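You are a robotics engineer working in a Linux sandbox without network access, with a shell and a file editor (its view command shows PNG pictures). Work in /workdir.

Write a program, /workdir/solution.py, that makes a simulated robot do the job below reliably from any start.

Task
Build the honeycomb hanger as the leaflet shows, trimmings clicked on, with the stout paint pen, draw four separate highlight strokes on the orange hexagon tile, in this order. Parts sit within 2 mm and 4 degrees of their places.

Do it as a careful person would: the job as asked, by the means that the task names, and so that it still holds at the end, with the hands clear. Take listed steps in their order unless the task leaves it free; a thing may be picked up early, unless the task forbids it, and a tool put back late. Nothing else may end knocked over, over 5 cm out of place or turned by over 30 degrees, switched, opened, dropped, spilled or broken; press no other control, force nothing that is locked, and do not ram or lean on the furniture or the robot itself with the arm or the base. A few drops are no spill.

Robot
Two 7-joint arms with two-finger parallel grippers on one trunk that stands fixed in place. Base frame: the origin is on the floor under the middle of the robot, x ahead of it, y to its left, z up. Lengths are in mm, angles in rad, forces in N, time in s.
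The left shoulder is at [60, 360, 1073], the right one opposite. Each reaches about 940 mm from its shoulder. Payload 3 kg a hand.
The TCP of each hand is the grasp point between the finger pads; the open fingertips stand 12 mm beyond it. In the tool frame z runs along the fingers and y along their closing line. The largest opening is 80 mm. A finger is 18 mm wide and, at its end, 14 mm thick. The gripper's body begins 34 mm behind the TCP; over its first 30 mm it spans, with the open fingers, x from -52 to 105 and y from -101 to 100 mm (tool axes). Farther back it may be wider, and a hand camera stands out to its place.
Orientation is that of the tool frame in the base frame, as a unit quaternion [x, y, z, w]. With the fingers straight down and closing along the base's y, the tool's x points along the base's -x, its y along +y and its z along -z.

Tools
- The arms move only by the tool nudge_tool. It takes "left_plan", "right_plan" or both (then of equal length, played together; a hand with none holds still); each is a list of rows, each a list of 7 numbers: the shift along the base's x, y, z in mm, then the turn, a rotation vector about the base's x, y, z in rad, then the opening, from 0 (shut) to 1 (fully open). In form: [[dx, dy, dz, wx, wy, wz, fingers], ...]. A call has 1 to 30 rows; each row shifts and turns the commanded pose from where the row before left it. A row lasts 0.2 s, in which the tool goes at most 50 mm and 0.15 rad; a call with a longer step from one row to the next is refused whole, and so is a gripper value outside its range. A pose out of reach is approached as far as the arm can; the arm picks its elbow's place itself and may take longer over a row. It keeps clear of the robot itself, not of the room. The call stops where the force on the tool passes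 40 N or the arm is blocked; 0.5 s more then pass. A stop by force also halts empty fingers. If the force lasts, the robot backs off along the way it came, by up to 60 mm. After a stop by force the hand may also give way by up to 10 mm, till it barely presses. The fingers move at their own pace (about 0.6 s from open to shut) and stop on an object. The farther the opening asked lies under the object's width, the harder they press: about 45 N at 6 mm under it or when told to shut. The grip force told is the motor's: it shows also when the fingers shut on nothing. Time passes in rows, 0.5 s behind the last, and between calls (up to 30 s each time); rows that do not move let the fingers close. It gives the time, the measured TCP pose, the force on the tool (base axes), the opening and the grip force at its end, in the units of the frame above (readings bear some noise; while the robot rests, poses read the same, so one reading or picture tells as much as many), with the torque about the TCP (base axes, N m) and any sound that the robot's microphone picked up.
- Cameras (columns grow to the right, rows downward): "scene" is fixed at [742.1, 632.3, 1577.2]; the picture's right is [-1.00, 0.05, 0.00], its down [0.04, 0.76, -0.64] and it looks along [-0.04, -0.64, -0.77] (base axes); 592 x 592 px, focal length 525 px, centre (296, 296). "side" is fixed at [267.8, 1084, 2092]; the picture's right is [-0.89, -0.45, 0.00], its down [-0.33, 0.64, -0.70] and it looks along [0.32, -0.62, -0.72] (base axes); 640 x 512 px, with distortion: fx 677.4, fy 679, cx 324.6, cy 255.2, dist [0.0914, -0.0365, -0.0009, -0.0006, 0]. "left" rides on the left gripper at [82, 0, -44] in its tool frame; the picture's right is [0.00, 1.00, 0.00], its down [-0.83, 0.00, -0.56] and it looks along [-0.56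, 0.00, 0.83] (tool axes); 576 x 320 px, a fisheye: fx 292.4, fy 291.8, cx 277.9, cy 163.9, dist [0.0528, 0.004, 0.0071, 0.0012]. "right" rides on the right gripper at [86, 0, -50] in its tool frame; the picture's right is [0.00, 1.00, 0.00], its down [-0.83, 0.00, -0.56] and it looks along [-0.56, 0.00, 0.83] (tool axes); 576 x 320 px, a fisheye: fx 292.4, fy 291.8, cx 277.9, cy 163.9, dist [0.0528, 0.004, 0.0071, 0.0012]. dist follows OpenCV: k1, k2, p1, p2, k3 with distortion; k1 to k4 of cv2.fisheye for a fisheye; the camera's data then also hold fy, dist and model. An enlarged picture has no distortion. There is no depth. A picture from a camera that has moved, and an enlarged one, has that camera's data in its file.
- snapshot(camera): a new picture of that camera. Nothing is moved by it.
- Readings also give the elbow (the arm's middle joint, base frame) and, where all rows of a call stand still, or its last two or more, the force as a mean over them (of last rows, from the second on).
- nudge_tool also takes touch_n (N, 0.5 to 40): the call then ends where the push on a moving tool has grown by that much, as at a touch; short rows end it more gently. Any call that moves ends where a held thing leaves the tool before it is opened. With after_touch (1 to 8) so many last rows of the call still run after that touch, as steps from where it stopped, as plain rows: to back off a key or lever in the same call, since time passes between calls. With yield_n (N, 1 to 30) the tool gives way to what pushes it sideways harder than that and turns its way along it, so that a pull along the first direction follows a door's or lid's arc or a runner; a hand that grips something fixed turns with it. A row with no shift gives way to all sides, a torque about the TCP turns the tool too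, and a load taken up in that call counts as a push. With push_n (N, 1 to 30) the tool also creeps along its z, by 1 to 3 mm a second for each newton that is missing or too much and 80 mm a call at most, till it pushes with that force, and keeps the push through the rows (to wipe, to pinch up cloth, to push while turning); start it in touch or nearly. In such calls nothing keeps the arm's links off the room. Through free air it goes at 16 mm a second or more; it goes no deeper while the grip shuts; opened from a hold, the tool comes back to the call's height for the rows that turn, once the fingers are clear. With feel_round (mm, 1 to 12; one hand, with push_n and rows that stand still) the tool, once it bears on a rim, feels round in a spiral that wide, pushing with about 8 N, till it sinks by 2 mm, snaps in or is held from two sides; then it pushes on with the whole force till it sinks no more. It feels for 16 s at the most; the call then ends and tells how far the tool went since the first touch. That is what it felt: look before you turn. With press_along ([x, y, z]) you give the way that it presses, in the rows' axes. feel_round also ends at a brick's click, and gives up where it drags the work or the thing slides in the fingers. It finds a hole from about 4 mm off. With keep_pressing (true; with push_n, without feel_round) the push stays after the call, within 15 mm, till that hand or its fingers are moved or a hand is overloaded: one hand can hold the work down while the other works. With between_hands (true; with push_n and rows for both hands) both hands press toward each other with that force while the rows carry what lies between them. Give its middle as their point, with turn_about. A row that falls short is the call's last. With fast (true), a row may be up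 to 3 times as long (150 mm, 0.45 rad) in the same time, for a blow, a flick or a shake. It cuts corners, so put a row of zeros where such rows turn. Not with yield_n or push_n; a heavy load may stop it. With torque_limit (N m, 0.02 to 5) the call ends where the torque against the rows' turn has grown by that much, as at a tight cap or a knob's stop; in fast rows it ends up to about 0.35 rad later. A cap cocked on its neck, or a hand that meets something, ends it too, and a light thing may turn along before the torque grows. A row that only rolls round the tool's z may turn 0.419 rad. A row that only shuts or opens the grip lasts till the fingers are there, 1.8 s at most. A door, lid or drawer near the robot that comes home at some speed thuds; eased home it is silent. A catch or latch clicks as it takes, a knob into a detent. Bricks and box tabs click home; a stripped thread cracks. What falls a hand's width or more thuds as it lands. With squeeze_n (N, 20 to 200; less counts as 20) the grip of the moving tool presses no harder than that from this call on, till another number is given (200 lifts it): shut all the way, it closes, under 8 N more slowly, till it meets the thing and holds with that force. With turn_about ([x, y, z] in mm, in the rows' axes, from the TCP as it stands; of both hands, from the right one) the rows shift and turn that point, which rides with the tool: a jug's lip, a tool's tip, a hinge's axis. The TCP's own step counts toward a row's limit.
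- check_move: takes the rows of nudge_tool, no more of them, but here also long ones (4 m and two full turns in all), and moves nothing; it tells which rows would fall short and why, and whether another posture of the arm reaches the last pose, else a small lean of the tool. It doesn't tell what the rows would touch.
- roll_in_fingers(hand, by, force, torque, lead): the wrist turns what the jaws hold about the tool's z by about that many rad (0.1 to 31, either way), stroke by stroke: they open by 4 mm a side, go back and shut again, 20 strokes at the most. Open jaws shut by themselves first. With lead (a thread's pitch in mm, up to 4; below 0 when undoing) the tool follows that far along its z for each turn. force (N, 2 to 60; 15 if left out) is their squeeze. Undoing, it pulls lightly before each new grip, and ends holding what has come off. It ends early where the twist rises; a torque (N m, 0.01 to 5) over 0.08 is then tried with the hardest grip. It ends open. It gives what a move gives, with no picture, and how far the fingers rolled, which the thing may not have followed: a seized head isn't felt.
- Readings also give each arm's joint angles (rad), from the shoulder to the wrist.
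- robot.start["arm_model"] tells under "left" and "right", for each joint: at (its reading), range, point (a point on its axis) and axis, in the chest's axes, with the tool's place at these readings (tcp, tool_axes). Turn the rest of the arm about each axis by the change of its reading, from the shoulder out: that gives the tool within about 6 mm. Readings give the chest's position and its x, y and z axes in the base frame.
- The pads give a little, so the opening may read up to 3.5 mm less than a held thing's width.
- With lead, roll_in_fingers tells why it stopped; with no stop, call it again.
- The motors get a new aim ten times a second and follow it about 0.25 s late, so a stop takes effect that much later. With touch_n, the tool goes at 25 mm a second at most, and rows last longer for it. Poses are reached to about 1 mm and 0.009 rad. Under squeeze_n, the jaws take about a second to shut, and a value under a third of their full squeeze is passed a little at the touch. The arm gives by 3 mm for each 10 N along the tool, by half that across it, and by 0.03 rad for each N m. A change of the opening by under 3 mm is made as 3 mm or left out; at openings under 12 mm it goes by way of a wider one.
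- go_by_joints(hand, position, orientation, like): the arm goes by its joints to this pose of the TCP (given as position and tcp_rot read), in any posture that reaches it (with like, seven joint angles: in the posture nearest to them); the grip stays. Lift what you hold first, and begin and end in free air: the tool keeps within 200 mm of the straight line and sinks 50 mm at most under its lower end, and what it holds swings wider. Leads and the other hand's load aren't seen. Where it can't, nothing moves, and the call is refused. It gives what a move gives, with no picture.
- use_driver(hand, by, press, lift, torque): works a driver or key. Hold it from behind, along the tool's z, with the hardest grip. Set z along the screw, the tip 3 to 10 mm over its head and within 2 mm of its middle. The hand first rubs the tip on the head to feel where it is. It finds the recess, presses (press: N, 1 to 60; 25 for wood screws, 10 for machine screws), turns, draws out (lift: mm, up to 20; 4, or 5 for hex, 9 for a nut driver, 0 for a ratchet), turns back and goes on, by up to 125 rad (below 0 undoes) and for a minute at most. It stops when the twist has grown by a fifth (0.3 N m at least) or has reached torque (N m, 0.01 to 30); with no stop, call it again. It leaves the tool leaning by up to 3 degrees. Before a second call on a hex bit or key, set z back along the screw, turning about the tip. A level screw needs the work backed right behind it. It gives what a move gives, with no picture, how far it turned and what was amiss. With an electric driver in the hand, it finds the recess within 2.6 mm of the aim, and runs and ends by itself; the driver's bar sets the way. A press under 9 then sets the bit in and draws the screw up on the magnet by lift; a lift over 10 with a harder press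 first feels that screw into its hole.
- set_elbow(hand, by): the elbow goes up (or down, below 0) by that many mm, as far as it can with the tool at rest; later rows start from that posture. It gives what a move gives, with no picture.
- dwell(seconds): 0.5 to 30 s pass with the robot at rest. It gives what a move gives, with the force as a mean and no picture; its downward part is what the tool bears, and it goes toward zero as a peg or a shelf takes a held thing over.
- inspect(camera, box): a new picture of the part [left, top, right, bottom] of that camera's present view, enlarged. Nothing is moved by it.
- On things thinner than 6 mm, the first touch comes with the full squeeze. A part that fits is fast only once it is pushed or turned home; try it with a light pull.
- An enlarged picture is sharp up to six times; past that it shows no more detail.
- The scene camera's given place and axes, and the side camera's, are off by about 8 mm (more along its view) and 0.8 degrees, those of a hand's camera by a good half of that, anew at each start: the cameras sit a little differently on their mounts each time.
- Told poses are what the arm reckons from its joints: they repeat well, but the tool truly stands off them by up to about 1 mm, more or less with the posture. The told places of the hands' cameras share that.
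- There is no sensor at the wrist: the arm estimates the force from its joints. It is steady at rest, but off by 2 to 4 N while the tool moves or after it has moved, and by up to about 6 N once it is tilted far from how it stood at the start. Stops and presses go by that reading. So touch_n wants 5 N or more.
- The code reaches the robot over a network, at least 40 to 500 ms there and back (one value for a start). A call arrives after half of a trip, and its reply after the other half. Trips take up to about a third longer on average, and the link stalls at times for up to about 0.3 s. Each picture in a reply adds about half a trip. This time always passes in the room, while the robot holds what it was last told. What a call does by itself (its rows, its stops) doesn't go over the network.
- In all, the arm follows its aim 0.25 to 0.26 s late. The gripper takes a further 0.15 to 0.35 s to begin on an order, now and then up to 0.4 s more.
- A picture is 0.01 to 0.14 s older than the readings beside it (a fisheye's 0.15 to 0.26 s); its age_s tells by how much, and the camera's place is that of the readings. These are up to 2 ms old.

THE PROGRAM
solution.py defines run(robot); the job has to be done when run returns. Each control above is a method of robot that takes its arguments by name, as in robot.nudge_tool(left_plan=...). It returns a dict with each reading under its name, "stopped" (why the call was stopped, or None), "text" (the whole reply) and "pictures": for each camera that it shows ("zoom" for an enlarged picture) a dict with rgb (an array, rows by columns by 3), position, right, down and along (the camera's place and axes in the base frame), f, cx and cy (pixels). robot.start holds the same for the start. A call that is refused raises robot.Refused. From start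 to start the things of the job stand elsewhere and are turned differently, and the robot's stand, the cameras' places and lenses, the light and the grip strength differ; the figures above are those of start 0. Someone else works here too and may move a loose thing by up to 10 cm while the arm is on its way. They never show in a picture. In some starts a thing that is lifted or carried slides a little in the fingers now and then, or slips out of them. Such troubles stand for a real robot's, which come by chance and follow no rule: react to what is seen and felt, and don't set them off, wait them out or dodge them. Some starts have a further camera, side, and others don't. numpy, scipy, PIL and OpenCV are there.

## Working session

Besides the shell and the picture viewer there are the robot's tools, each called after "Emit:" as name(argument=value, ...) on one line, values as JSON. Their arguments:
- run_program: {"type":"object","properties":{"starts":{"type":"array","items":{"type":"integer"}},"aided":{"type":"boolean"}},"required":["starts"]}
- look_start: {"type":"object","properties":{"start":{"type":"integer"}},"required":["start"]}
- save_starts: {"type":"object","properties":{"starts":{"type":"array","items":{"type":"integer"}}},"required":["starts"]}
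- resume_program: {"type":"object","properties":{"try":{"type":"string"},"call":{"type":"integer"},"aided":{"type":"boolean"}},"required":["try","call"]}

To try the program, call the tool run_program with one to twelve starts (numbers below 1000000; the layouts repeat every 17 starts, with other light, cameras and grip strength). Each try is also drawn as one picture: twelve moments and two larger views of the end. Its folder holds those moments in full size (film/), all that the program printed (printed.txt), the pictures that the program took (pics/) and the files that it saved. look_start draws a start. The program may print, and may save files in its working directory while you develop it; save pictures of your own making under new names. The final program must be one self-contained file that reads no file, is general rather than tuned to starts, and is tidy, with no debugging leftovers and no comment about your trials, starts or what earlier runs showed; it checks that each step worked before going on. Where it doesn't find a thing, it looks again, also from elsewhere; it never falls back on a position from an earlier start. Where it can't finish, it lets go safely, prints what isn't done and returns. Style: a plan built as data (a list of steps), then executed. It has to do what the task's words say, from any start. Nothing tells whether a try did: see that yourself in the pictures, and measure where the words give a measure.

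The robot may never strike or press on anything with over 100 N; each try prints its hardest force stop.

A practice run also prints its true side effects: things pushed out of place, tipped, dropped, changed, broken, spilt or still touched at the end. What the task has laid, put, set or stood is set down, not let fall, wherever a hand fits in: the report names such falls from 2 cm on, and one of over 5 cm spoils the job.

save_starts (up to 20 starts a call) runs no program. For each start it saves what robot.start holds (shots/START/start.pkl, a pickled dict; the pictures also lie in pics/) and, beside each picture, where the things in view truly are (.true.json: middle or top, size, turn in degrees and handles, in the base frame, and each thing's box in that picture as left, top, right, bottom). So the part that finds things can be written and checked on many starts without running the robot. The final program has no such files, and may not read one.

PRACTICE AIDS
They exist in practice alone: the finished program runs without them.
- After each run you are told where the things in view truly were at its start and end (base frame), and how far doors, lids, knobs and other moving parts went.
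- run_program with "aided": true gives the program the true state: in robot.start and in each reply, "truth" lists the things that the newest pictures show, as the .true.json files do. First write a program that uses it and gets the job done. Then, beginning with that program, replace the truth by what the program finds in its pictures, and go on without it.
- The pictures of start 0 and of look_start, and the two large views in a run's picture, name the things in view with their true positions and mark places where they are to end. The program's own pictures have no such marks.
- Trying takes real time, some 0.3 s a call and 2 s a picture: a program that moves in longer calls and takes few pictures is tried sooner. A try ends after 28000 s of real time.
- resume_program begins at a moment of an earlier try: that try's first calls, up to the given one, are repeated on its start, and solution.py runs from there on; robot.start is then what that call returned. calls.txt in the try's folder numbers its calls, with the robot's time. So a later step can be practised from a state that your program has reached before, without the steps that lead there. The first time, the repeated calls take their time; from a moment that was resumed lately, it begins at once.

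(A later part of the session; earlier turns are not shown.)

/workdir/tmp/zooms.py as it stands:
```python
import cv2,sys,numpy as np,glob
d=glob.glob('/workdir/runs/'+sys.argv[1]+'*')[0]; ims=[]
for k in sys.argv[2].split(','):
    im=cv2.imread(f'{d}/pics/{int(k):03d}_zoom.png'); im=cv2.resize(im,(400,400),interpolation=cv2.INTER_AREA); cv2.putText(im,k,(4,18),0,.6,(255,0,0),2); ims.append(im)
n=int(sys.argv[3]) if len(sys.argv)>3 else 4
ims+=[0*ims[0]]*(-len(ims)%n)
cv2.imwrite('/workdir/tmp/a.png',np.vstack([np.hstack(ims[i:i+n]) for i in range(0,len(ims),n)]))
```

```bash
cd /workdir; ls runs/053_start2017/pics | grep png | tr '\n' ' ' | sed 's/_zoom.png//g'; echo; sed -n 195,232p runs/053_start2017/calls.txt | tr '\n' ';'; python3 tmp/zooms.py 053_start2017 14,223,226 3
```

```text
000_left.png 000_right.png 000_scene.png 000_side.png 005 006 007 008 009 010 011 013 014 017 021 022 023 024 025 028 031 034 042 046 050 057 061 065 067 071 072 081 082 086 090 093 096 097 105 106 110 113 115 118 119 126 127 135 136 140 143 145 148 149 158 159 163 166 168 170 171 180 181 188 189 193 196 198 201 202 210 211 218 219 223 226 233 236 239 241 246 247 255 256 263 264 267 271 273 275 277 279 280 281 290 291 292 300 301 302 311 312 313 322 323 324 326 327 334 
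195 328.8 s nudge_tool;196 331.1 s nudge_tool;197 332.9 s nudge_tool;198 333.1 s inspect;199 336.2 s nudge_tool;200 338.4 s nudge_tool;201 338.5 s inspect;202 339.7 s nudge_tool;203 342.1 s nudge_tool;204 342.2 s inspect;205 344.5 s nudge_tool;206 344.6 s inspect;207 351.0 s nudge_tool;208 352.2 s nudge_tool;209 353.4 s nudge_tool;210 353.5 s inspect;211 354.1 s inspect;212 355.5 s nudge_tool;213 356.9 s nudge_tool;214 358.1 s nudge_tool;215 360.8 s nudge_tool;216 364.0 s nudge_tool;217 366.0 s nudge_tool;218 367.9 s nudge_tool;219 368.0 s inspect;220 368.3 s inspect;221 369.5 s nudge_tool;222 370.9 s nudge_tool;223 376.0 s nudge_tool;224 377.4 s nudge_tool;225 378.9 s nudge_tool;226 379.0 s inspect;227 379.3 s inspect;228 380.5 s nudge_tool;229 386.3 s nudge_tool;230 386.5 s inspect;231 387.6 s nudge_tool;232 390.0 s nudge_tool;
```

View /workdir/tmp/a.png

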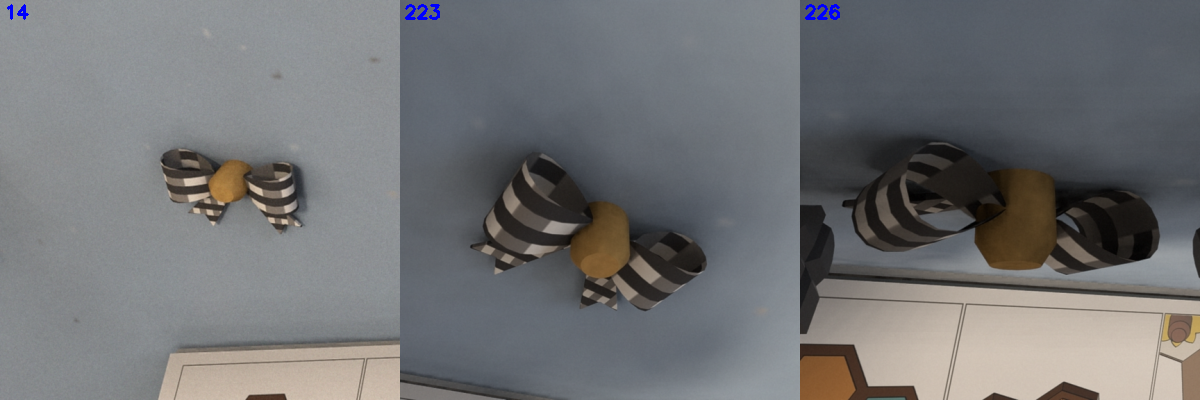

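```bash
cd /workdir; wc -l dev/*.py; ls runs | tail -20
```

```text
   211 dev/dbg.py
    75 dev/efit.py
    37 dev/lib0.py
   140 dev/p1_geom.py
   268 dev/p2_things.py
   132 dev/p3_vision.py
   161 dev/p3b_chart.py
   216 dev/p4_hand.py
   476 dev/p5_bench.py
   233 dev/p6_scout.py
   553 dev/p7_job.py
    42 dev/x_data.py
    40 dev/x_phys1.py
    12 dev/x_phys2.py
    17 dev/x_survey.py
    40 dev/x_t.py
    11 dev/x_untwist.py
  2664 total
051_start3005
052_start3003
052_start3005
052_start3006
052_start3008
053_start2012
053_start2013
053_start2014
053_start2015
053_start2016
053_start2017
053_start2018
053_start2019
053_start2020
053_start2021
053_start2022
053_start2023
054_start2017
054_start2019
054_start2022
```

```bash
cd /workdir; cat dev/p1_geom.py dev/p2_things.py
```

```text
"""Builds the honeycomb hanger and draws four highlight strokes on its orange tile.

Lengths are in mm, angles in rad.  A pose is a 4 x 4 matrix in the base frame.
"""
import copy
import functools
import itertools
import operator
from typing import Callable, NamedTuple

import cv2
import numpy as np
from scipy import ndimage
from scipy.spatial import ConvexHull
from scipy.spatial.distance import cdist
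from scipy.spatial.transform import Rotation

DEG = np.pi / 180


class Trouble(Exception):
    """A step did not work out; the text says why."""


# --------------------------------------------------------------------------- poses

def pose(x=0.0, y=0.0, z=0.0, yaw=0.0):
    c, s = np.cos(yaw), np.sin(yaw)
    return np.array([[c, -s, 0, x], [s, c, 0, y], [0, 0, 1, z], [0, 0, 0, 1.0]])


def twist(six):
    """The pose with this shift and rotation vector."""
    T = np.eye(4)
    T[:3, :3] = cv2.Rodrigues(np.asarray(six[3:6], float))[0]
    T[:3, 3] = six[:3]
    return T


def inv(T):
    out = np.eye(4)
    out[:3, :3] = T[:3, :3].T
    out[:3, 3] = -T[:3, :3].T @ T[:3, 3]
    return out


def apply(T, points):
    return np.asarray(points, float) @ T[:3, :3].T + T[:3, 3]


def yaw_of(T):
    return np.arctan2(T[1, 0] - T[0, 1], T[0, 0] + T[1, 1])


def levelled(T):
    return pose(*T[:3, 3], yaw_of(T))


def lean_of(T):
    return np.arccos(np.clip(T[2, 2], -1, 1))


def wrap(angle, period=2 * np.pi):
    return (angle + period / 2) % period - period / 2


def unit(angle):
    return np.array([np.cos(angle), np.sin(angle)])


def norm(v):
    return np.linalg.norm(v, axis=-1)


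# --------------------------------------------------------------------------- shapes

def ring(radius, z, centre=(0, 0), corners=32, narrow=1.0):
    """A closed polygon at height z with a corner on the x axis."""
    a = np.linspace(0, 2 * np.pi, corners + 1)
    return np.c_[centre[0] + radius * np.cos(a), centre[1] + narrow * radius * np.sin(a), np.full(len(a), z)]


def lathe(profile, **how):
    return np.vstack([ring(radius, z, **how) for radius, z in profile])


def box(xs, ys, zs):
    return np.array(list(itertools.product(xs, ys, zs)), float)


class Solid:
    """A convex body."""

    def __init__(self, points):
        self.hull = ConvexHull(points)
        self.points = np.asarray(points, float)
        self.planes = np.unique(self.hull.equations.round(5), axis=0)

    def outline(self, eye):
        """The edges that bound it as seen from the eye, as pairs of points."""
        front = self.hull.equations @ np.r_[eye, 1] > 0
        facet, k = np.nonzero(front[:, None] & ~front[self.hull.neighbors])
        corners = self.hull.simplices
        return self.points[np.c_[corners[facet, (k + 1) % 3], corners[facet, (k + 2) % 3]]]

    def hides(self, eye, points, grow=-0.2):
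        start = self.planes @ np.r_[eye, 1] - grow
        slope = (points - eye) @ self.planes[:, :3].T
        at = -start / np.where(abs(slope) < 1e-9, 1e-9, slope)
        enter = np.where(slope < 0, at, 0).max(1)
        leave = np.where(slope >= 0, at, 1).min(1)
        return enter < leave


class Shape:
    """What a thing looks like: bodies with an outline, lines on it, and bodies that only hide."""

    def __init__(self, bodies=(), lines=(), hiders=(), step=1.0):
        self.bodies = [Solid(b) for b in bodies]
        self.solids = self.bodies + [Solid(b) for b in hiders]
        self.lines = [np.stack([line[:-1], line[1:]], 1) for line in map(np.asarray, lines)]
        self.points = np.vstack([solid.points for solid in self.solids] + [line[:, 0] for line in self.lines])
        self.step = step

    def hides(self, eye, points, grow=-0.2):
        return np.any([solid.hides(eye, points, grow) for solid in self.solids], axis=0)

    def edges(self, eye, sparse=1.0):
        """Points on the edges that the eye sees, and the edges' directions there."""
        pieces = np.concatenate(self.lines + [body.outline(eye) for body in self.bodies])
        span = pieces[:, 1] - pieces[:, 0]
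        length = norm(span)
        end = np.cumsum(length)
        at = np.arange(self.step / 2, end[-1], self.step * sparse)
        k = np.searchsorted(end, at)
        along = span[k] / length[k, None]
        points = pieces[k, 1] - along * (end[k] - at)[:, None]
        seen = ~self.hides(eye, points)
        return points[seen], along[seen]


# --------------------------------------------------------------------------- the kit

TILE_RADIUS, TILE_HEIGHT, TILE_WIDTH = 31.9, 14.0, 55.3
HANGING_HOLE = (0.0, 22.0)
CELLS = {"orange": (0.0, -34.0), "teal": (-58.9, 0.0), "white": (58.9, 0.0), "top": (0.0, 34.0)}
POCKETS = ("orange", "white", "teal")
LOBE_RADIUS, POCKET_RADIUS = 42.0, 32.5
FLOOR, RIM, DECK, PEG_TOP = 6.0, 11.0, 20.0, 26.0
BORE = 2.1                              # the radius of the hole under a trimming
PEGS = {"bead": (0.0, -12.0), "sunflower": CELLS["white"], "bee": CELLS["teal"], "bow": (0.0, 44.0)}
SEATS = {**{name: pose(*CELLS[name], FLOOR) for name in POCKETS},
         **{name: pose(*peg, DECK) for name, peg in PEGS.items()}}
FINGERTIP, FINGER_WIDTH, FULL_GAP = 12.0, 18.0, 80.0
TILT_RANGE = (-44 * DEG, 20 * DEG)      # beyond it the hand's body or its camera would meet the table
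LEAFLET_LEAN = 0.6                      # how far the leaflet leans back for each mm of its height
PEN_LENGTH, PEN_RADIUS, PEN_FOOT, STAND_HEIGHT = 125.0, 7.9, 9.0, 46.0


def hexagon(radius, z, centre=(0, 0)):
    return ring(radius, z, centre, corners=6)


def hexagon_discs(radius, top, centre=(0, 0)):
    """Discs (x, y, radius, top) that fill a hexagon."""
    corners = hexagon(radius * 0.7, 0, centre)[:6, :2]
    return [(*centre, radius * 0.866, top)] + [(*c, radius * 0.26, top) for c in corners]


@functools.lru_cache
def frame_shape(mounted=frozenset()):
    """The frame with these parts on it."""
    lines, hiders = [ring(9, DECK + 0.35, PEGS["bow"])], []
    bodies = [lathe([(1.95, RIM), (1.95, PEG_TOP - 2.2), (1.2, PEG_TOP - 1)], centre=peg, corners=16)
              for name, peg in PEGS.items() if name not in mounted]
    bodies.append(lathe([(9, RIM), (9, DECK + 0.35)], centre=PEGS["bow"]))
    for name, centre in CELLS.items():
        hiders.append(lathe([(LOBE_RADIUS, 0.5), (LOBE_RADIUS, RIM)], centre=centre, corners=6))
        for z in (0.5, RIM):
            corners = hexagon(LOBE_RADIUS, z, centre)
            for side in np.stack([corners[:-1], corners[1:]], 1):
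                if np.sum(norm(np.array(list(CELLS.values())) - side.mean(0)[:2]) < LOBE_RADIUS) == 1:
                    lines.append(side * 0.88 + side[::-1] * 0.12)
        if name in mounted:
            bodies.append(lathe([(TILE_RADIUS, RIM + 0.3), (TILE_RADIUS, DECK)], centre=centre, corners=6))
        elif name in POCKETS:
            lines.append(hexagon(POCKET_RADIUS, RIM, centre))
    return Shape(bodies, lines, hiders, step=2.0)


def tile_shape(hole):
    body = lathe([(TILE_RADIUS, 1.0), (TILE_RADIUS, TILE_HEIGHT)], corners=6)
    return Shape([body], [hexagon(TILE_RADIUS, TILE_HEIGHT)] + 3 * [ring(2.55, TILE_HEIGHT, hole)], step=1.3)


def bead_shape():
    lines = [ring(7.5, 10), ring(4, 14), ring(BORE, 0)]
    return Shape([lathe([(6, 0), (7.5, 2), (7.5, 10), (4, 14)])], lines, step=0.5)


def sunflower_shape():
    radius = np.tile([14.2, 15.7, 16.9, 18, 18.9, 18, 16.9, 15.7], 11)[:81]
    angle = (np.arange(81) / 8 - 0.5) * np.pi / 5
    petals = np.c_[radius * np.cos(angle), radius * np.sin(angle), np.full(81, 3.3)]
    underside = [petals * [1, 1, 0], ring(7.45, 0), ring(BORE, 0)]
    return Shape([lathe([(7.45, 3.3), (7.45, 12.6), (5.4, 15)])], [petals] + underside,
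                 [lathe([(19.6, 0), (19.6, 3.1)], corners=16)], step=0.8)


def bee_shape():
    length, width, waist, dome = 15.9, 8.35, 9.1, 4.8
    back = [(length * np.cos(a), waist + dome * np.sin(a)) for a in np.linspace(0, 1.45, 6)]
    arc = np.linspace(0, np.pi, 13)
    lines = 2 * [ring(BORE, 0)]
    for x in (-11.5, -7.4, -3.85, 3.85, 7.15, 10.5):
        size = np.sqrt(1 - (x / length) ** 2)
        lines.append(np.c_[np.full(15, x), np.r_[1, np.cos(arc), -1] * width * size,
                           np.r_[0.5, waist + dome * size * np.sin(arc), 0.5]])
        lines.append(box([x], [-0.9 * width * size, 0.9 * width * size], [0]))
    wing = apply(pose(-1, 4.8, 0, -0.49), lathe([(7.5, 13.3), (7.5, 14.6)], narrow=0.48, corners=24))
    return Shape([lathe([(length, 0)] + back, narrow=width / length), wing, wing * [1, -1, 1]], lines, step=0.8)


@functools.lru_cache
def bow_shape(narrow=1.0):
    """The bow is soft: a grip across its knot narrows it."""
    x = np.array([9, 13.7, 17.6, 20.9, 25.5, 27.8, 29, 28.2, 25.9])
    z = np.array([10.3, 12.85, 14.5, 14.6, 13.9, 12, 8.5, 5, 2.4])
    half = np.array([7.6, 9.1, 9.95, 10.55, 11.35, 11.8, 12, 11.8, 11.5])
    hems = [np.c_[x, y, z] for y in (half, -half)]
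    stripes = [np.c_[x, y + 0 * x, z][4 * (abs(y) > 9):] for y in (-10, -5, 0, 5, 10)]
    checks = [box([x], ys, [z]) for x, z in ((17.6, 14.5), (25.96, 13.5), (28.85, 7.85))
              for ys in ((-9.5, -5.3), (0.3, 4.7))]
    tail = np.c_[[3.5, 16.15, 18.9, 26.75, 15.9], [-10, -35, -27.1, -27.5, -14], np.full(5, 3.8)]
    loop = np.vstack(hems + [box([6], [-3, 3], [7, 9]), box([20], [-10, 10], [1.2])])
    both = [np.array([side, narrow, 1]) for side in (1, -1)]
    lines = [line * side for line in hems + stripes + checks + [tail] for side in both]
    knot = lathe([(8.05, 2), (8.05, 12.4), (5.1, 16.6)], narrow=narrow)
    return Shape([knot], lines + [ring(5.1, 16.6, narrow=narrow)], [loop * side for side in both], step=0.9)


def pen_shape():
    nib = lathe([(0.5, 0), (1, 0.6), (1, 4.5)], corners=12)
    holder = lathe([(1.5, 4.4), (4.7, 14.3), (4.7, 22.5)])
    neck = lathe([(6.5, 22), (PEN_RADIUS, 23.4), (PEN_RADIUS, 49.2)])
    label = lathe([(7.5, 49), (7.5, 112.2)])
    cap = lathe([(PEN_RADIUS, 112), (PEN_RADIUS, PEN_LENGTH - 1), (7, PEN_LENGTH)])
    rims = [ring(7.7, 49.2), ring(PEN_RADIUS, 112), ring(7, PEN_LENGTH)]
    return Shape([nib, holder, neck, label, cap], rims, step=1.2)


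def stand_shape():
    corner = [(24 + 6 * np.cos(a), 24 + 6 * np.sin(a), 0) for a in np.linspace(0, np.pi / 2, 5)]
    rim = np.vstack([apply(pose(yaw=k * np.pi / 2), corner) for k in range(4)] + [corner[:1]])
    top = rim + [0, 0, STAND_HEIGHT]
    return Shape([np.vstack([rim, top])], [top, ring(8.9, STAND_HEIGHT)], step=2.0)


class Grip(NamedTuple):
    """A way to hold a thing, in its own axes.

    tips: the height of the fingertips.  rough: whether the grip may tip the thing.
    bite: how far the fingertips reach below the place that they pinch.
    """

    heading: float
    width: float
    tips: float
    x: float = 0.0
    y: float = 0.0
    tilt: float = 0.0
    rough: bool = False
    bite: float = 5.0

    def across(self, T):
        """The line along which the fingers close on the thing at this pose."""
        return T[:3, :2] @ unit(self.heading + 90 * DEG)

    def stance(self, T):
        """The hand's stance for this grip on the thing at this pose."""
        x, y, _ = self.across(T)
        above = FINGERTIP * np.cos(self.tilt) + FINGER_WIDTH / 2 * abs(np.sin(self.tilt)) - self.bite
        return np.r_[apply(T, [self.x, self.y, self.tips + self.bite]) + [0, 0, above], np.arctan2(-x, y), self.tilt]

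    def pitch(self, T):
        """The tilt at which the fingers would point along the thing's own axis."""
        return np.arctan2(-T[:2, 2] @ unit(self.stance(T)[3]), T[2, 2])

    def landing(self, T, goal):
        """The stance that brings the thing from its pose to the goal, as far as the hand can tilt over the table."""
        tilt = self.tilt + wrap(self.pitch(goal) - self.pitch(T))
        tilt = np.clip(tilt, min(TILT_RANGE[0], self.tilt), max(TILT_RANGE[1], self.tilt))
        return self._replace(tilt=tilt).stance(goal)

    def rights(self, T, goal):
        """Whether that landing leaves the thing nearly in the goal's attitude, or tips it as far as a hand can."""
        tipped = self.landing(T, goal)[4] - self.tilt
        return abs(wrap(self.pitch(goal) - self.pitch(T) - tipped)) < 28 * DEG or abs(tipped) > 60 * DEG

    def gap(self):
        """How wide the fingers open for it."""
        return min(self.width + 13, FULL_GAP)


def grips(step, width, tips, **more):
    """The same grip from all sides, in steps of that many degrees."""
    return [Grip(heading * DEG, width, tips, **more) for heading in range(0, 360, step)]


def attitudes(leans, step):
    """Turns that tip a thing by each of these angles, towards all sides in steps of that angle."""
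    return [pose(yaw=side) @ twist([0, 0, 0, lean * DEG, 0, 0]) for lean in leans
            for side in np.linspace(0, 2 * np.pi, max(1, round(360 * np.sin(lean * DEG) / step)), endpoint=False)]


class Kind:
    """A thing of the kit.

    discs: (x, y, radius, top) of upright cylinders that it fills, which reach down by depth at the most.
    period: the turn after which it looks the same (0 if round).  tumbles: the attitudes that it may fall into.
    grips serve to mount it, handles to shift it on the table, and pinches to pick it up after a fall.
    """

    def __init__(self, title, shape, discs, period, grips=(), handles=(), pinches=(), tumbles=(), depth=np.inf):
        self.title, self.shape, self.period, self.tumbles = title, shape, period * DEG, tumbles
        self.grips, self.handles, self.pinches = grips, handles or grips, pinches or handles or grips
        discs = np.array(discs, float)
        self.radii, self.heads = discs[:, 2], discs[:, [0, 1, 3]]
        self.feet = np.c_[discs[:, :2], np.maximum(discs[:, 3] - depth, 0)]
        self.radius, self.height = max(norm(discs[:, :2]) + self.radii), discs[:, 3].max()
        self.hull = np.vstack([ring(r, z, (x, y), corners=6) for x, y, r, top in discs for z in (0, top)])

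    def discs(self, T):
        """Upright cylinders (x, y, lowest z, radius, highest z) that hold it at this pose."""
        feet, heads = apply(T, self.feet), apply(T, self.heads)
        slant = self.radii * np.sin(lean_of(T))
        return np.c_[(feet + heads)[:, :2] / 2, np.minimum(feet, heads)[:, 2] - slant,
                     self.radii + norm((heads - feet)[:, :2]) / 2, np.maximum(feet, heads)[:, 2] + slant]

    def middle(self, T):
        return apply(T, [0, 0, self.height / 2])

    def lowest(self, T):
        return apply(T, self.shape.points)[:, 2].min()


def tile_kind(colour, hole, period):
    def pinches(offsets, heights):
        return [Grip(heading, TILE_WIDTH, tips, *aside * unit(heading), rough=True)
                for heading in np.arange(0, 360, 60) * DEG for aside in offsets for tips in heights]

    return Kind(colour + " tile", tile_shape(hole), hexagon_discs(TILE_RADIUS, TILE_HEIGHT), period,
                grips(60, TILE_WIDTH, 7.2), grips(60, TILE_WIDTH, 2.5) + pinches([12], [2.5]),
                pinches((0, -9, 9), (2.0, 5.0, 8.0)), attitudes(range(0, 51, 10), 10))


def bow_loops(tips):
    return [Grip((end + skew) * DEG, 24 + abs(skew) / 2, tips, x, rough=True)
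            for end in (0, 180) for skew in (-20, 0, 20) for x in (-19, 19)]


def frame_handles(filled):
    """The outer walls of the empty pockets, and the tiles in the others."""
    handles = []
    for name in POCKETS:
        if name in filled:
            handles += grips(60, TILE_WIDTH, RIM + 2, x=CELLS[name][0], y=CELLS[name][1])
            continue
        for out in np.arange(30, 360, 60) * DEG:
            x, y = CELLS[name] + 0.433 * (LOBE_RADIUS + POCKET_RADIUS) * unit(out)
            if np.sum(norm(np.array(list(CELLS.values())) - (x, y)) < LOBE_RADIUS) == 1:
                handles += [Grip(out + side * 90 * DEG, 8.2, FLOOR + 1.8, x, y) for side in (1, -1)]
    return handles


FRAME_DISCS = (sum((hexagon_discs(LOBE_RADIUS, RIM, centre) for centre in CELLS.values()), [])
               + [(*peg, 3, PEG_TOP) for peg in PEGS.values()] + [(*PEGS["bow"], 9, DECK), (0, 88, 22, 9)])
BOW_DISCS = [(0, 0, 8, 16)] + [(side * x, y, radius, top) for side in (1, -1) for x, y, radius, top in
                               [(18, 0, 11, 15), (24, 7, 6, 15), (24, -7, 6, 15), (10, -17, 7, 4), (18, -27, 9, 4)]]
BOW_HANDLES = grips(180, 16, 5.8) + grips(18, 63, 5.8, rough=True) + bow_loops(5.8)
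BEE_TIPS = 4.3                          # keeps its thin wings off the middle of the pads, where they can catch
BEE_ENDS = [grip._replace(width=norm(unit(grip.heading) * (19, 32))) for grip in grips(18, 0, BEE_TIPS, rough=True)]
STAND_DISCS = [(x, y, 15, STAND_HEIGHT) for x in (-17, 0, 17) for y in (-17, 0, 17)]
PEN_TIPS = 92.0
PEN_DISCS = [(0, 0, PEN_RADIUS + 3, top) for top in np.arange(1, 11) * PEN_LENGTH / 10]
PEN_PINCHES = [Grip(side * 90 * DEG, 2 * PEN_RADIUS, PEN_TIPS + 10 * k, bite=PEN_RADIUS)
               for side in (1, -1) for k in range(-7, 3)]
PEN_LYING = pose(z=PEN_RADIUS) @ twist([0, 0, 0, 90 * DEG, 0, 0]) @ pose(z=-PEN_LENGTH / 2)
ANY_WAY_UP = attitudes(range(0, 181, 18), 18)

KINDS = {
    "frame": Kind("frame", frame_shape(), FRAME_DISCS, 360),
    "orange": tile_kind("orange", HANGING_HOLE, 360),
    "white": tile_kind("white", (0, 0), 60),
    "teal": tile_kind("teal", (0, 0), 60),
    "bead": Kind("red bead", bead_shape(), [(0, 0, 7.5, 14)], 0, grips(20, 15, 2.5),
                 pinches=grips(15, 15, 2.5, rough=True), tumbles=ANY_WAY_UP),
    "sunflower": Kind("sunflower", sunflower_shape(), [(0, 0, 19, 3.3), (0, 0, 7.5, 15)], 36, grips(18, 15, 4.8),
                      pinches=grips(18, 15, 4.8) + grips(18, 37, -3.0, rough=True), tumbles=ANY_WAY_UP),
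    "bee": Kind("bee", bee_shape(), [(0, 0, 9.5, 15), (-8, 0, 8, 14), (8, 0, 8, 14)], 360, grips(180, 17, BEE_TIPS),
                grips(180, 17, BEE_TIPS) + BEE_ENDS, tumbles=ANY_WAY_UP),
    "bow": Kind("bow", bow_shape(), BOW_DISCS, 360, grips(180, 16, 5.8), BOW_HANDLES, BOW_HANDLES + bow_loops(10.3),
                attitudes(range(0, 61, 12), 12)),
    "stand": Kind("pen stand", stand_shape(), STAND_DISCS, 90, grips(20, 2 * PEN_RADIUS, PEN_FOOT + PEN_TIPS),
                  pinches=grips(90, 60, 28)),
    "pen": Kind("pen", pen_shape(), PEN_DISCS, 0, grips(20, 2 * PEN_RADIUS, PEN_TIPS), pinches=PEN_PINCHES,
                tumbles=attitudes(range(50, 131, 8), 4), depth=PEN_LENGTH / 10),
}
```

```bash
cd /workdir; cat dev/p3_vision.py
```

```text
# --------------------------------------------------------------------------- seeing

class View:
    """An enlarged picture of a hand's camera, with the true place of that camera."""

    def __init__(self, picture, tool, camera, hiders=()):
        self.rgb = picture["rgb"]
        self.f, self.centre = picture["f"], np.array([picture["cx"], picture["cy"]]) - 0.5
        self.size = np.array(self.rgb.shape[1::-1])
        self.tool, self.camera = tool, camera
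        self.hiders = list(hiders)
        self.tone = cv2.GaussianBlur(np.log(self.rgb.astype(np.float32) + 30), (0, 0), 0.9)

    def pixels(self, points):
        q = apply(inv(self.camera), points)
        return self.centre + self.f * q[..., :2] / np.maximum(q[..., 2:], 1)

    def on_plane(self, pixels, z):
        """The points at that height which the pixels show."""
        rays = np.append((pixels - self.centre) / self.f, np.ones_like(pixels[..., :1]), -1) @ self.camera[:3, :3].T
        return self.camera[:3, 3] + rays * (z - self.camera[2, 3]) / rays[..., 2:]

    def sample(self, image, pixels):
        flat = pixels.astype(np.float32).reshape(len(pixels), -1, 2)
        values = cv2.remap(image, flat, None, cv2.INTER_LINEAR, borderMode=cv2.BORDER_REPLICATE)
        return values.reshape(pixels.shape[:-1] + image.shape[2:])

    def shows(self, points, others=()):
        """Which points lie in the picture, hidden neither by the fingers nor by the other things."""
        at = self.pixels(points)
        seen = np.all((at > 4) & (at < self.size - 5), axis=-1)
        for shape, T in self.hiders + list(others):
            back = inv(T)
            seen &= ~shape.hides(apply(back, self.camera[:3, 3]), apply(back, points), grow=0.3)
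        return seen

    def edges(self, shape, T, others=(), sparse=1.0):
        """Per visible edge point: its pixel, the normal there, how a twist of T moves it, and mm per pixel."""
        C = inv(self.camera) @ T
        points, along = shape.edges(inv(C)[:3, 3], sparse)
        seen = self.shows(apply(T, points), others) if len(points) else np.zeros(0, bool)
        points, along = points[seen], along[seen]
        q = apply(C, points)
        slope = np.zeros((len(q), 2, 3))
        slope[:, 0, 0] = slope[:, 1, 1] = 1
        slope[:, :, 2] = -q[:, :2] / q[:, 2:]
        slope = slope @ C[:3, :3] * (self.f / q[:, 2])[:, None, None]
        tangent = np.einsum("nij,nj->ni", slope, along)
        normal = tangent[:, ::-1] * [1, -1] / np.maximum(norm(tangent), 1e-9)[:, None]
        motion = np.concatenate([slope, np.cross(points[:, None], slope)], axis=2)
        return self.centre + self.f * q[:, :2] / q[:, 2:], normal, motion, q[:, 2] / self.f

    def nearest_edges(self, pixels, normal, reach):
        """How far along each normal the picture's edge lies (pixels), and whether there is one."""
        steps = np.arange(-reach - 2, reach + 3)
        tangent = normal[:, ::-1] * [1, -1]
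        strip = self.sample(self.tone, pixels[:, None, None] + steps[:, None, None] * normal[:, None, None]
                            + np.arange(-2, 3)[:, None] * tangent[:, None, None])
        across = norm((strip[:, 2:] - strip[:, :-2]).mean(2)) / 2
        lengthwise = norm(strip[:, 1:-1, -1] - strip[:, 1:-1, 0]) / 4
        before, here, after = across[:, :-2], across[:, 1:-1], across[:, 2:]
        peak = (here >= before) & (here > after) & (here > 0.014) & (here > 1.5 * lengthwise[:, 1:-1])
        best = np.argmax(peak * np.sqrt(here) * np.exp(-0.8 * (steps[2:-2] / reach) ** 2), axis=1)
        k = np.arange(len(best)), best
        fraction = 0.5 * (before[k] - after[k]) / np.minimum(before[k] - 2 * here[k] + after[k], -1e-9)
        return steps[2:-2][best] + np.clip(fraction, -1, 1), peak[k]

    def directions(self, blur):
        """The direction of the picture's edges as cosine and sine of twice their normal's angle."""
        gx, gy = (cv2.Sobel(self.tone, cv2.CV_32F, *order, scale=1 / 8) for order in ((1, 0), (0, 1)))
        xx, yy, xy = (gx * gx).sum(2), (gy * gy).sum(2), (gx * gy).sum(2)
        return cv2.GaussianBlur(np.dstack([xx - yy, 2 * xy]) / (xx + yy + 0.035 ** 2)[..., None], (0, 0), blur)


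class Sighting(NamedTuple):
    """A fitted pose, and the share of the edges in view that agree with it."""

    pose: np.ndarray
    quality: float = 0.0


BY_QUALITY = operator.attrgetter("quality")


def refine(view, shape, T, expected, doubt, others=(), reaches=(2.5, 1.5, 1.0, 0.6, 0.4)):
    """Pulls a shape onto the picture's edges; doubt tells how far it may stand from the expected pose."""
    for reach in reaches:
        pixels, normal, motion, scale = view.edges(shape, T, others)
        if len(pixels) < 15:
            return Sighting(T)
        offset, found = view.nearest_edges(pixels, normal, max(2, int(reach / scale.mean())))
        offset, slope = offset * scale, np.einsum("ni,nij->nj", normal, motion) * scale[:, None]
        away = inv(expected) @ T
        away = np.r_[away[:3, 3], Rotation.from_matrix(away[:3, :3]).as_rotvec()]
        stiff, step = 1 / np.square(doubt), np.zeros(6)
        for _ in range(6):
            loose = max(0.3 * reach, 0.5 * scale.mean())
            weight = found / (1 + ((offset - slope @ step) / loose) ** 2) * min(1, 60 / len(pixels)) / loose ** 2
            step = np.linalg.solve(slope.T @ (slope * weight[:, None]) + np.diag(stiff),
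                                   slope.T @ (weight * offset) - stiff * away)
        T = T @ twist(step)
    agree = found & (abs(offset - slope @ step) < np.maximum(0.35, 1.1 * scale))
    return Sighting(T, agree.mean())


def locate(view, shape, guesses, doubt, shift=(3, 3, 0), turn=0.0, others=(), tries=3):
    """The best fit of a shape within that shift, and that turn about its own z, of one of the guesses."""
    pixels, _, _, scale = view.edges(shape, guesses[0], others)
    if len(pixels) < 15:
        return Sighting(guesses[0])
    size = norm(pixels - pixels.mean(0)).mean() * scale.mean()
    grain = max(1.0, 2 * scale.mean(), max(shift) / 12)
    field = view.directions(0.5 * grain / scale.mean())
    shifts = box(*(np.linspace(-s, s, 2 * round(s / g) + 1) for s, g in zip(shift, (grain, grain, 2 * grain))))

    def best_shift(T):
        at, normal, motion, _ = view.edges(shape, T, others, sparse=max(1, len(pixels) / 130))
        if len(at) < 8:
            return -1, T
        wanted = np.c_[normal[:, 0] ** 2 - normal[:, 1] ** 2, 2 * normal[:, 0] * normal[:, 1]]
        moved = at[:, None] + (shifts @ T[:3, :3]) @ motion[:, :, :3].transpose(0, 2, 1)
        score = np.einsum("nsk,nk->s", view.sample(field, moved), wanted) / len(at)
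        return score.max(), pose(*shifts[score.argmax()]) @ T

    peaks, yaws = [], np.linspace(-turn, turn, 2 * round(turn * size / grain) + 1)
    for guess in guesses:
        starts = [best_shift(guess @ pose(yaw=yaw)) for yaw in yaws]
        peaks += [s for k, s in enumerate(starts) if s[0] >= max(n[0] for n in starts[max(0, k - 2):k + 3])]
    peaks.sort(key=lambda peak: -peak[0])
    reaches = grain * np.array([1.5, 1.2, 0.8, 0.6, 0.4])
    return max((refine(view, shape, T, T, doubt, others, reaches) for _, T in peaks[:tries]), key=BY_QUALITY)
```

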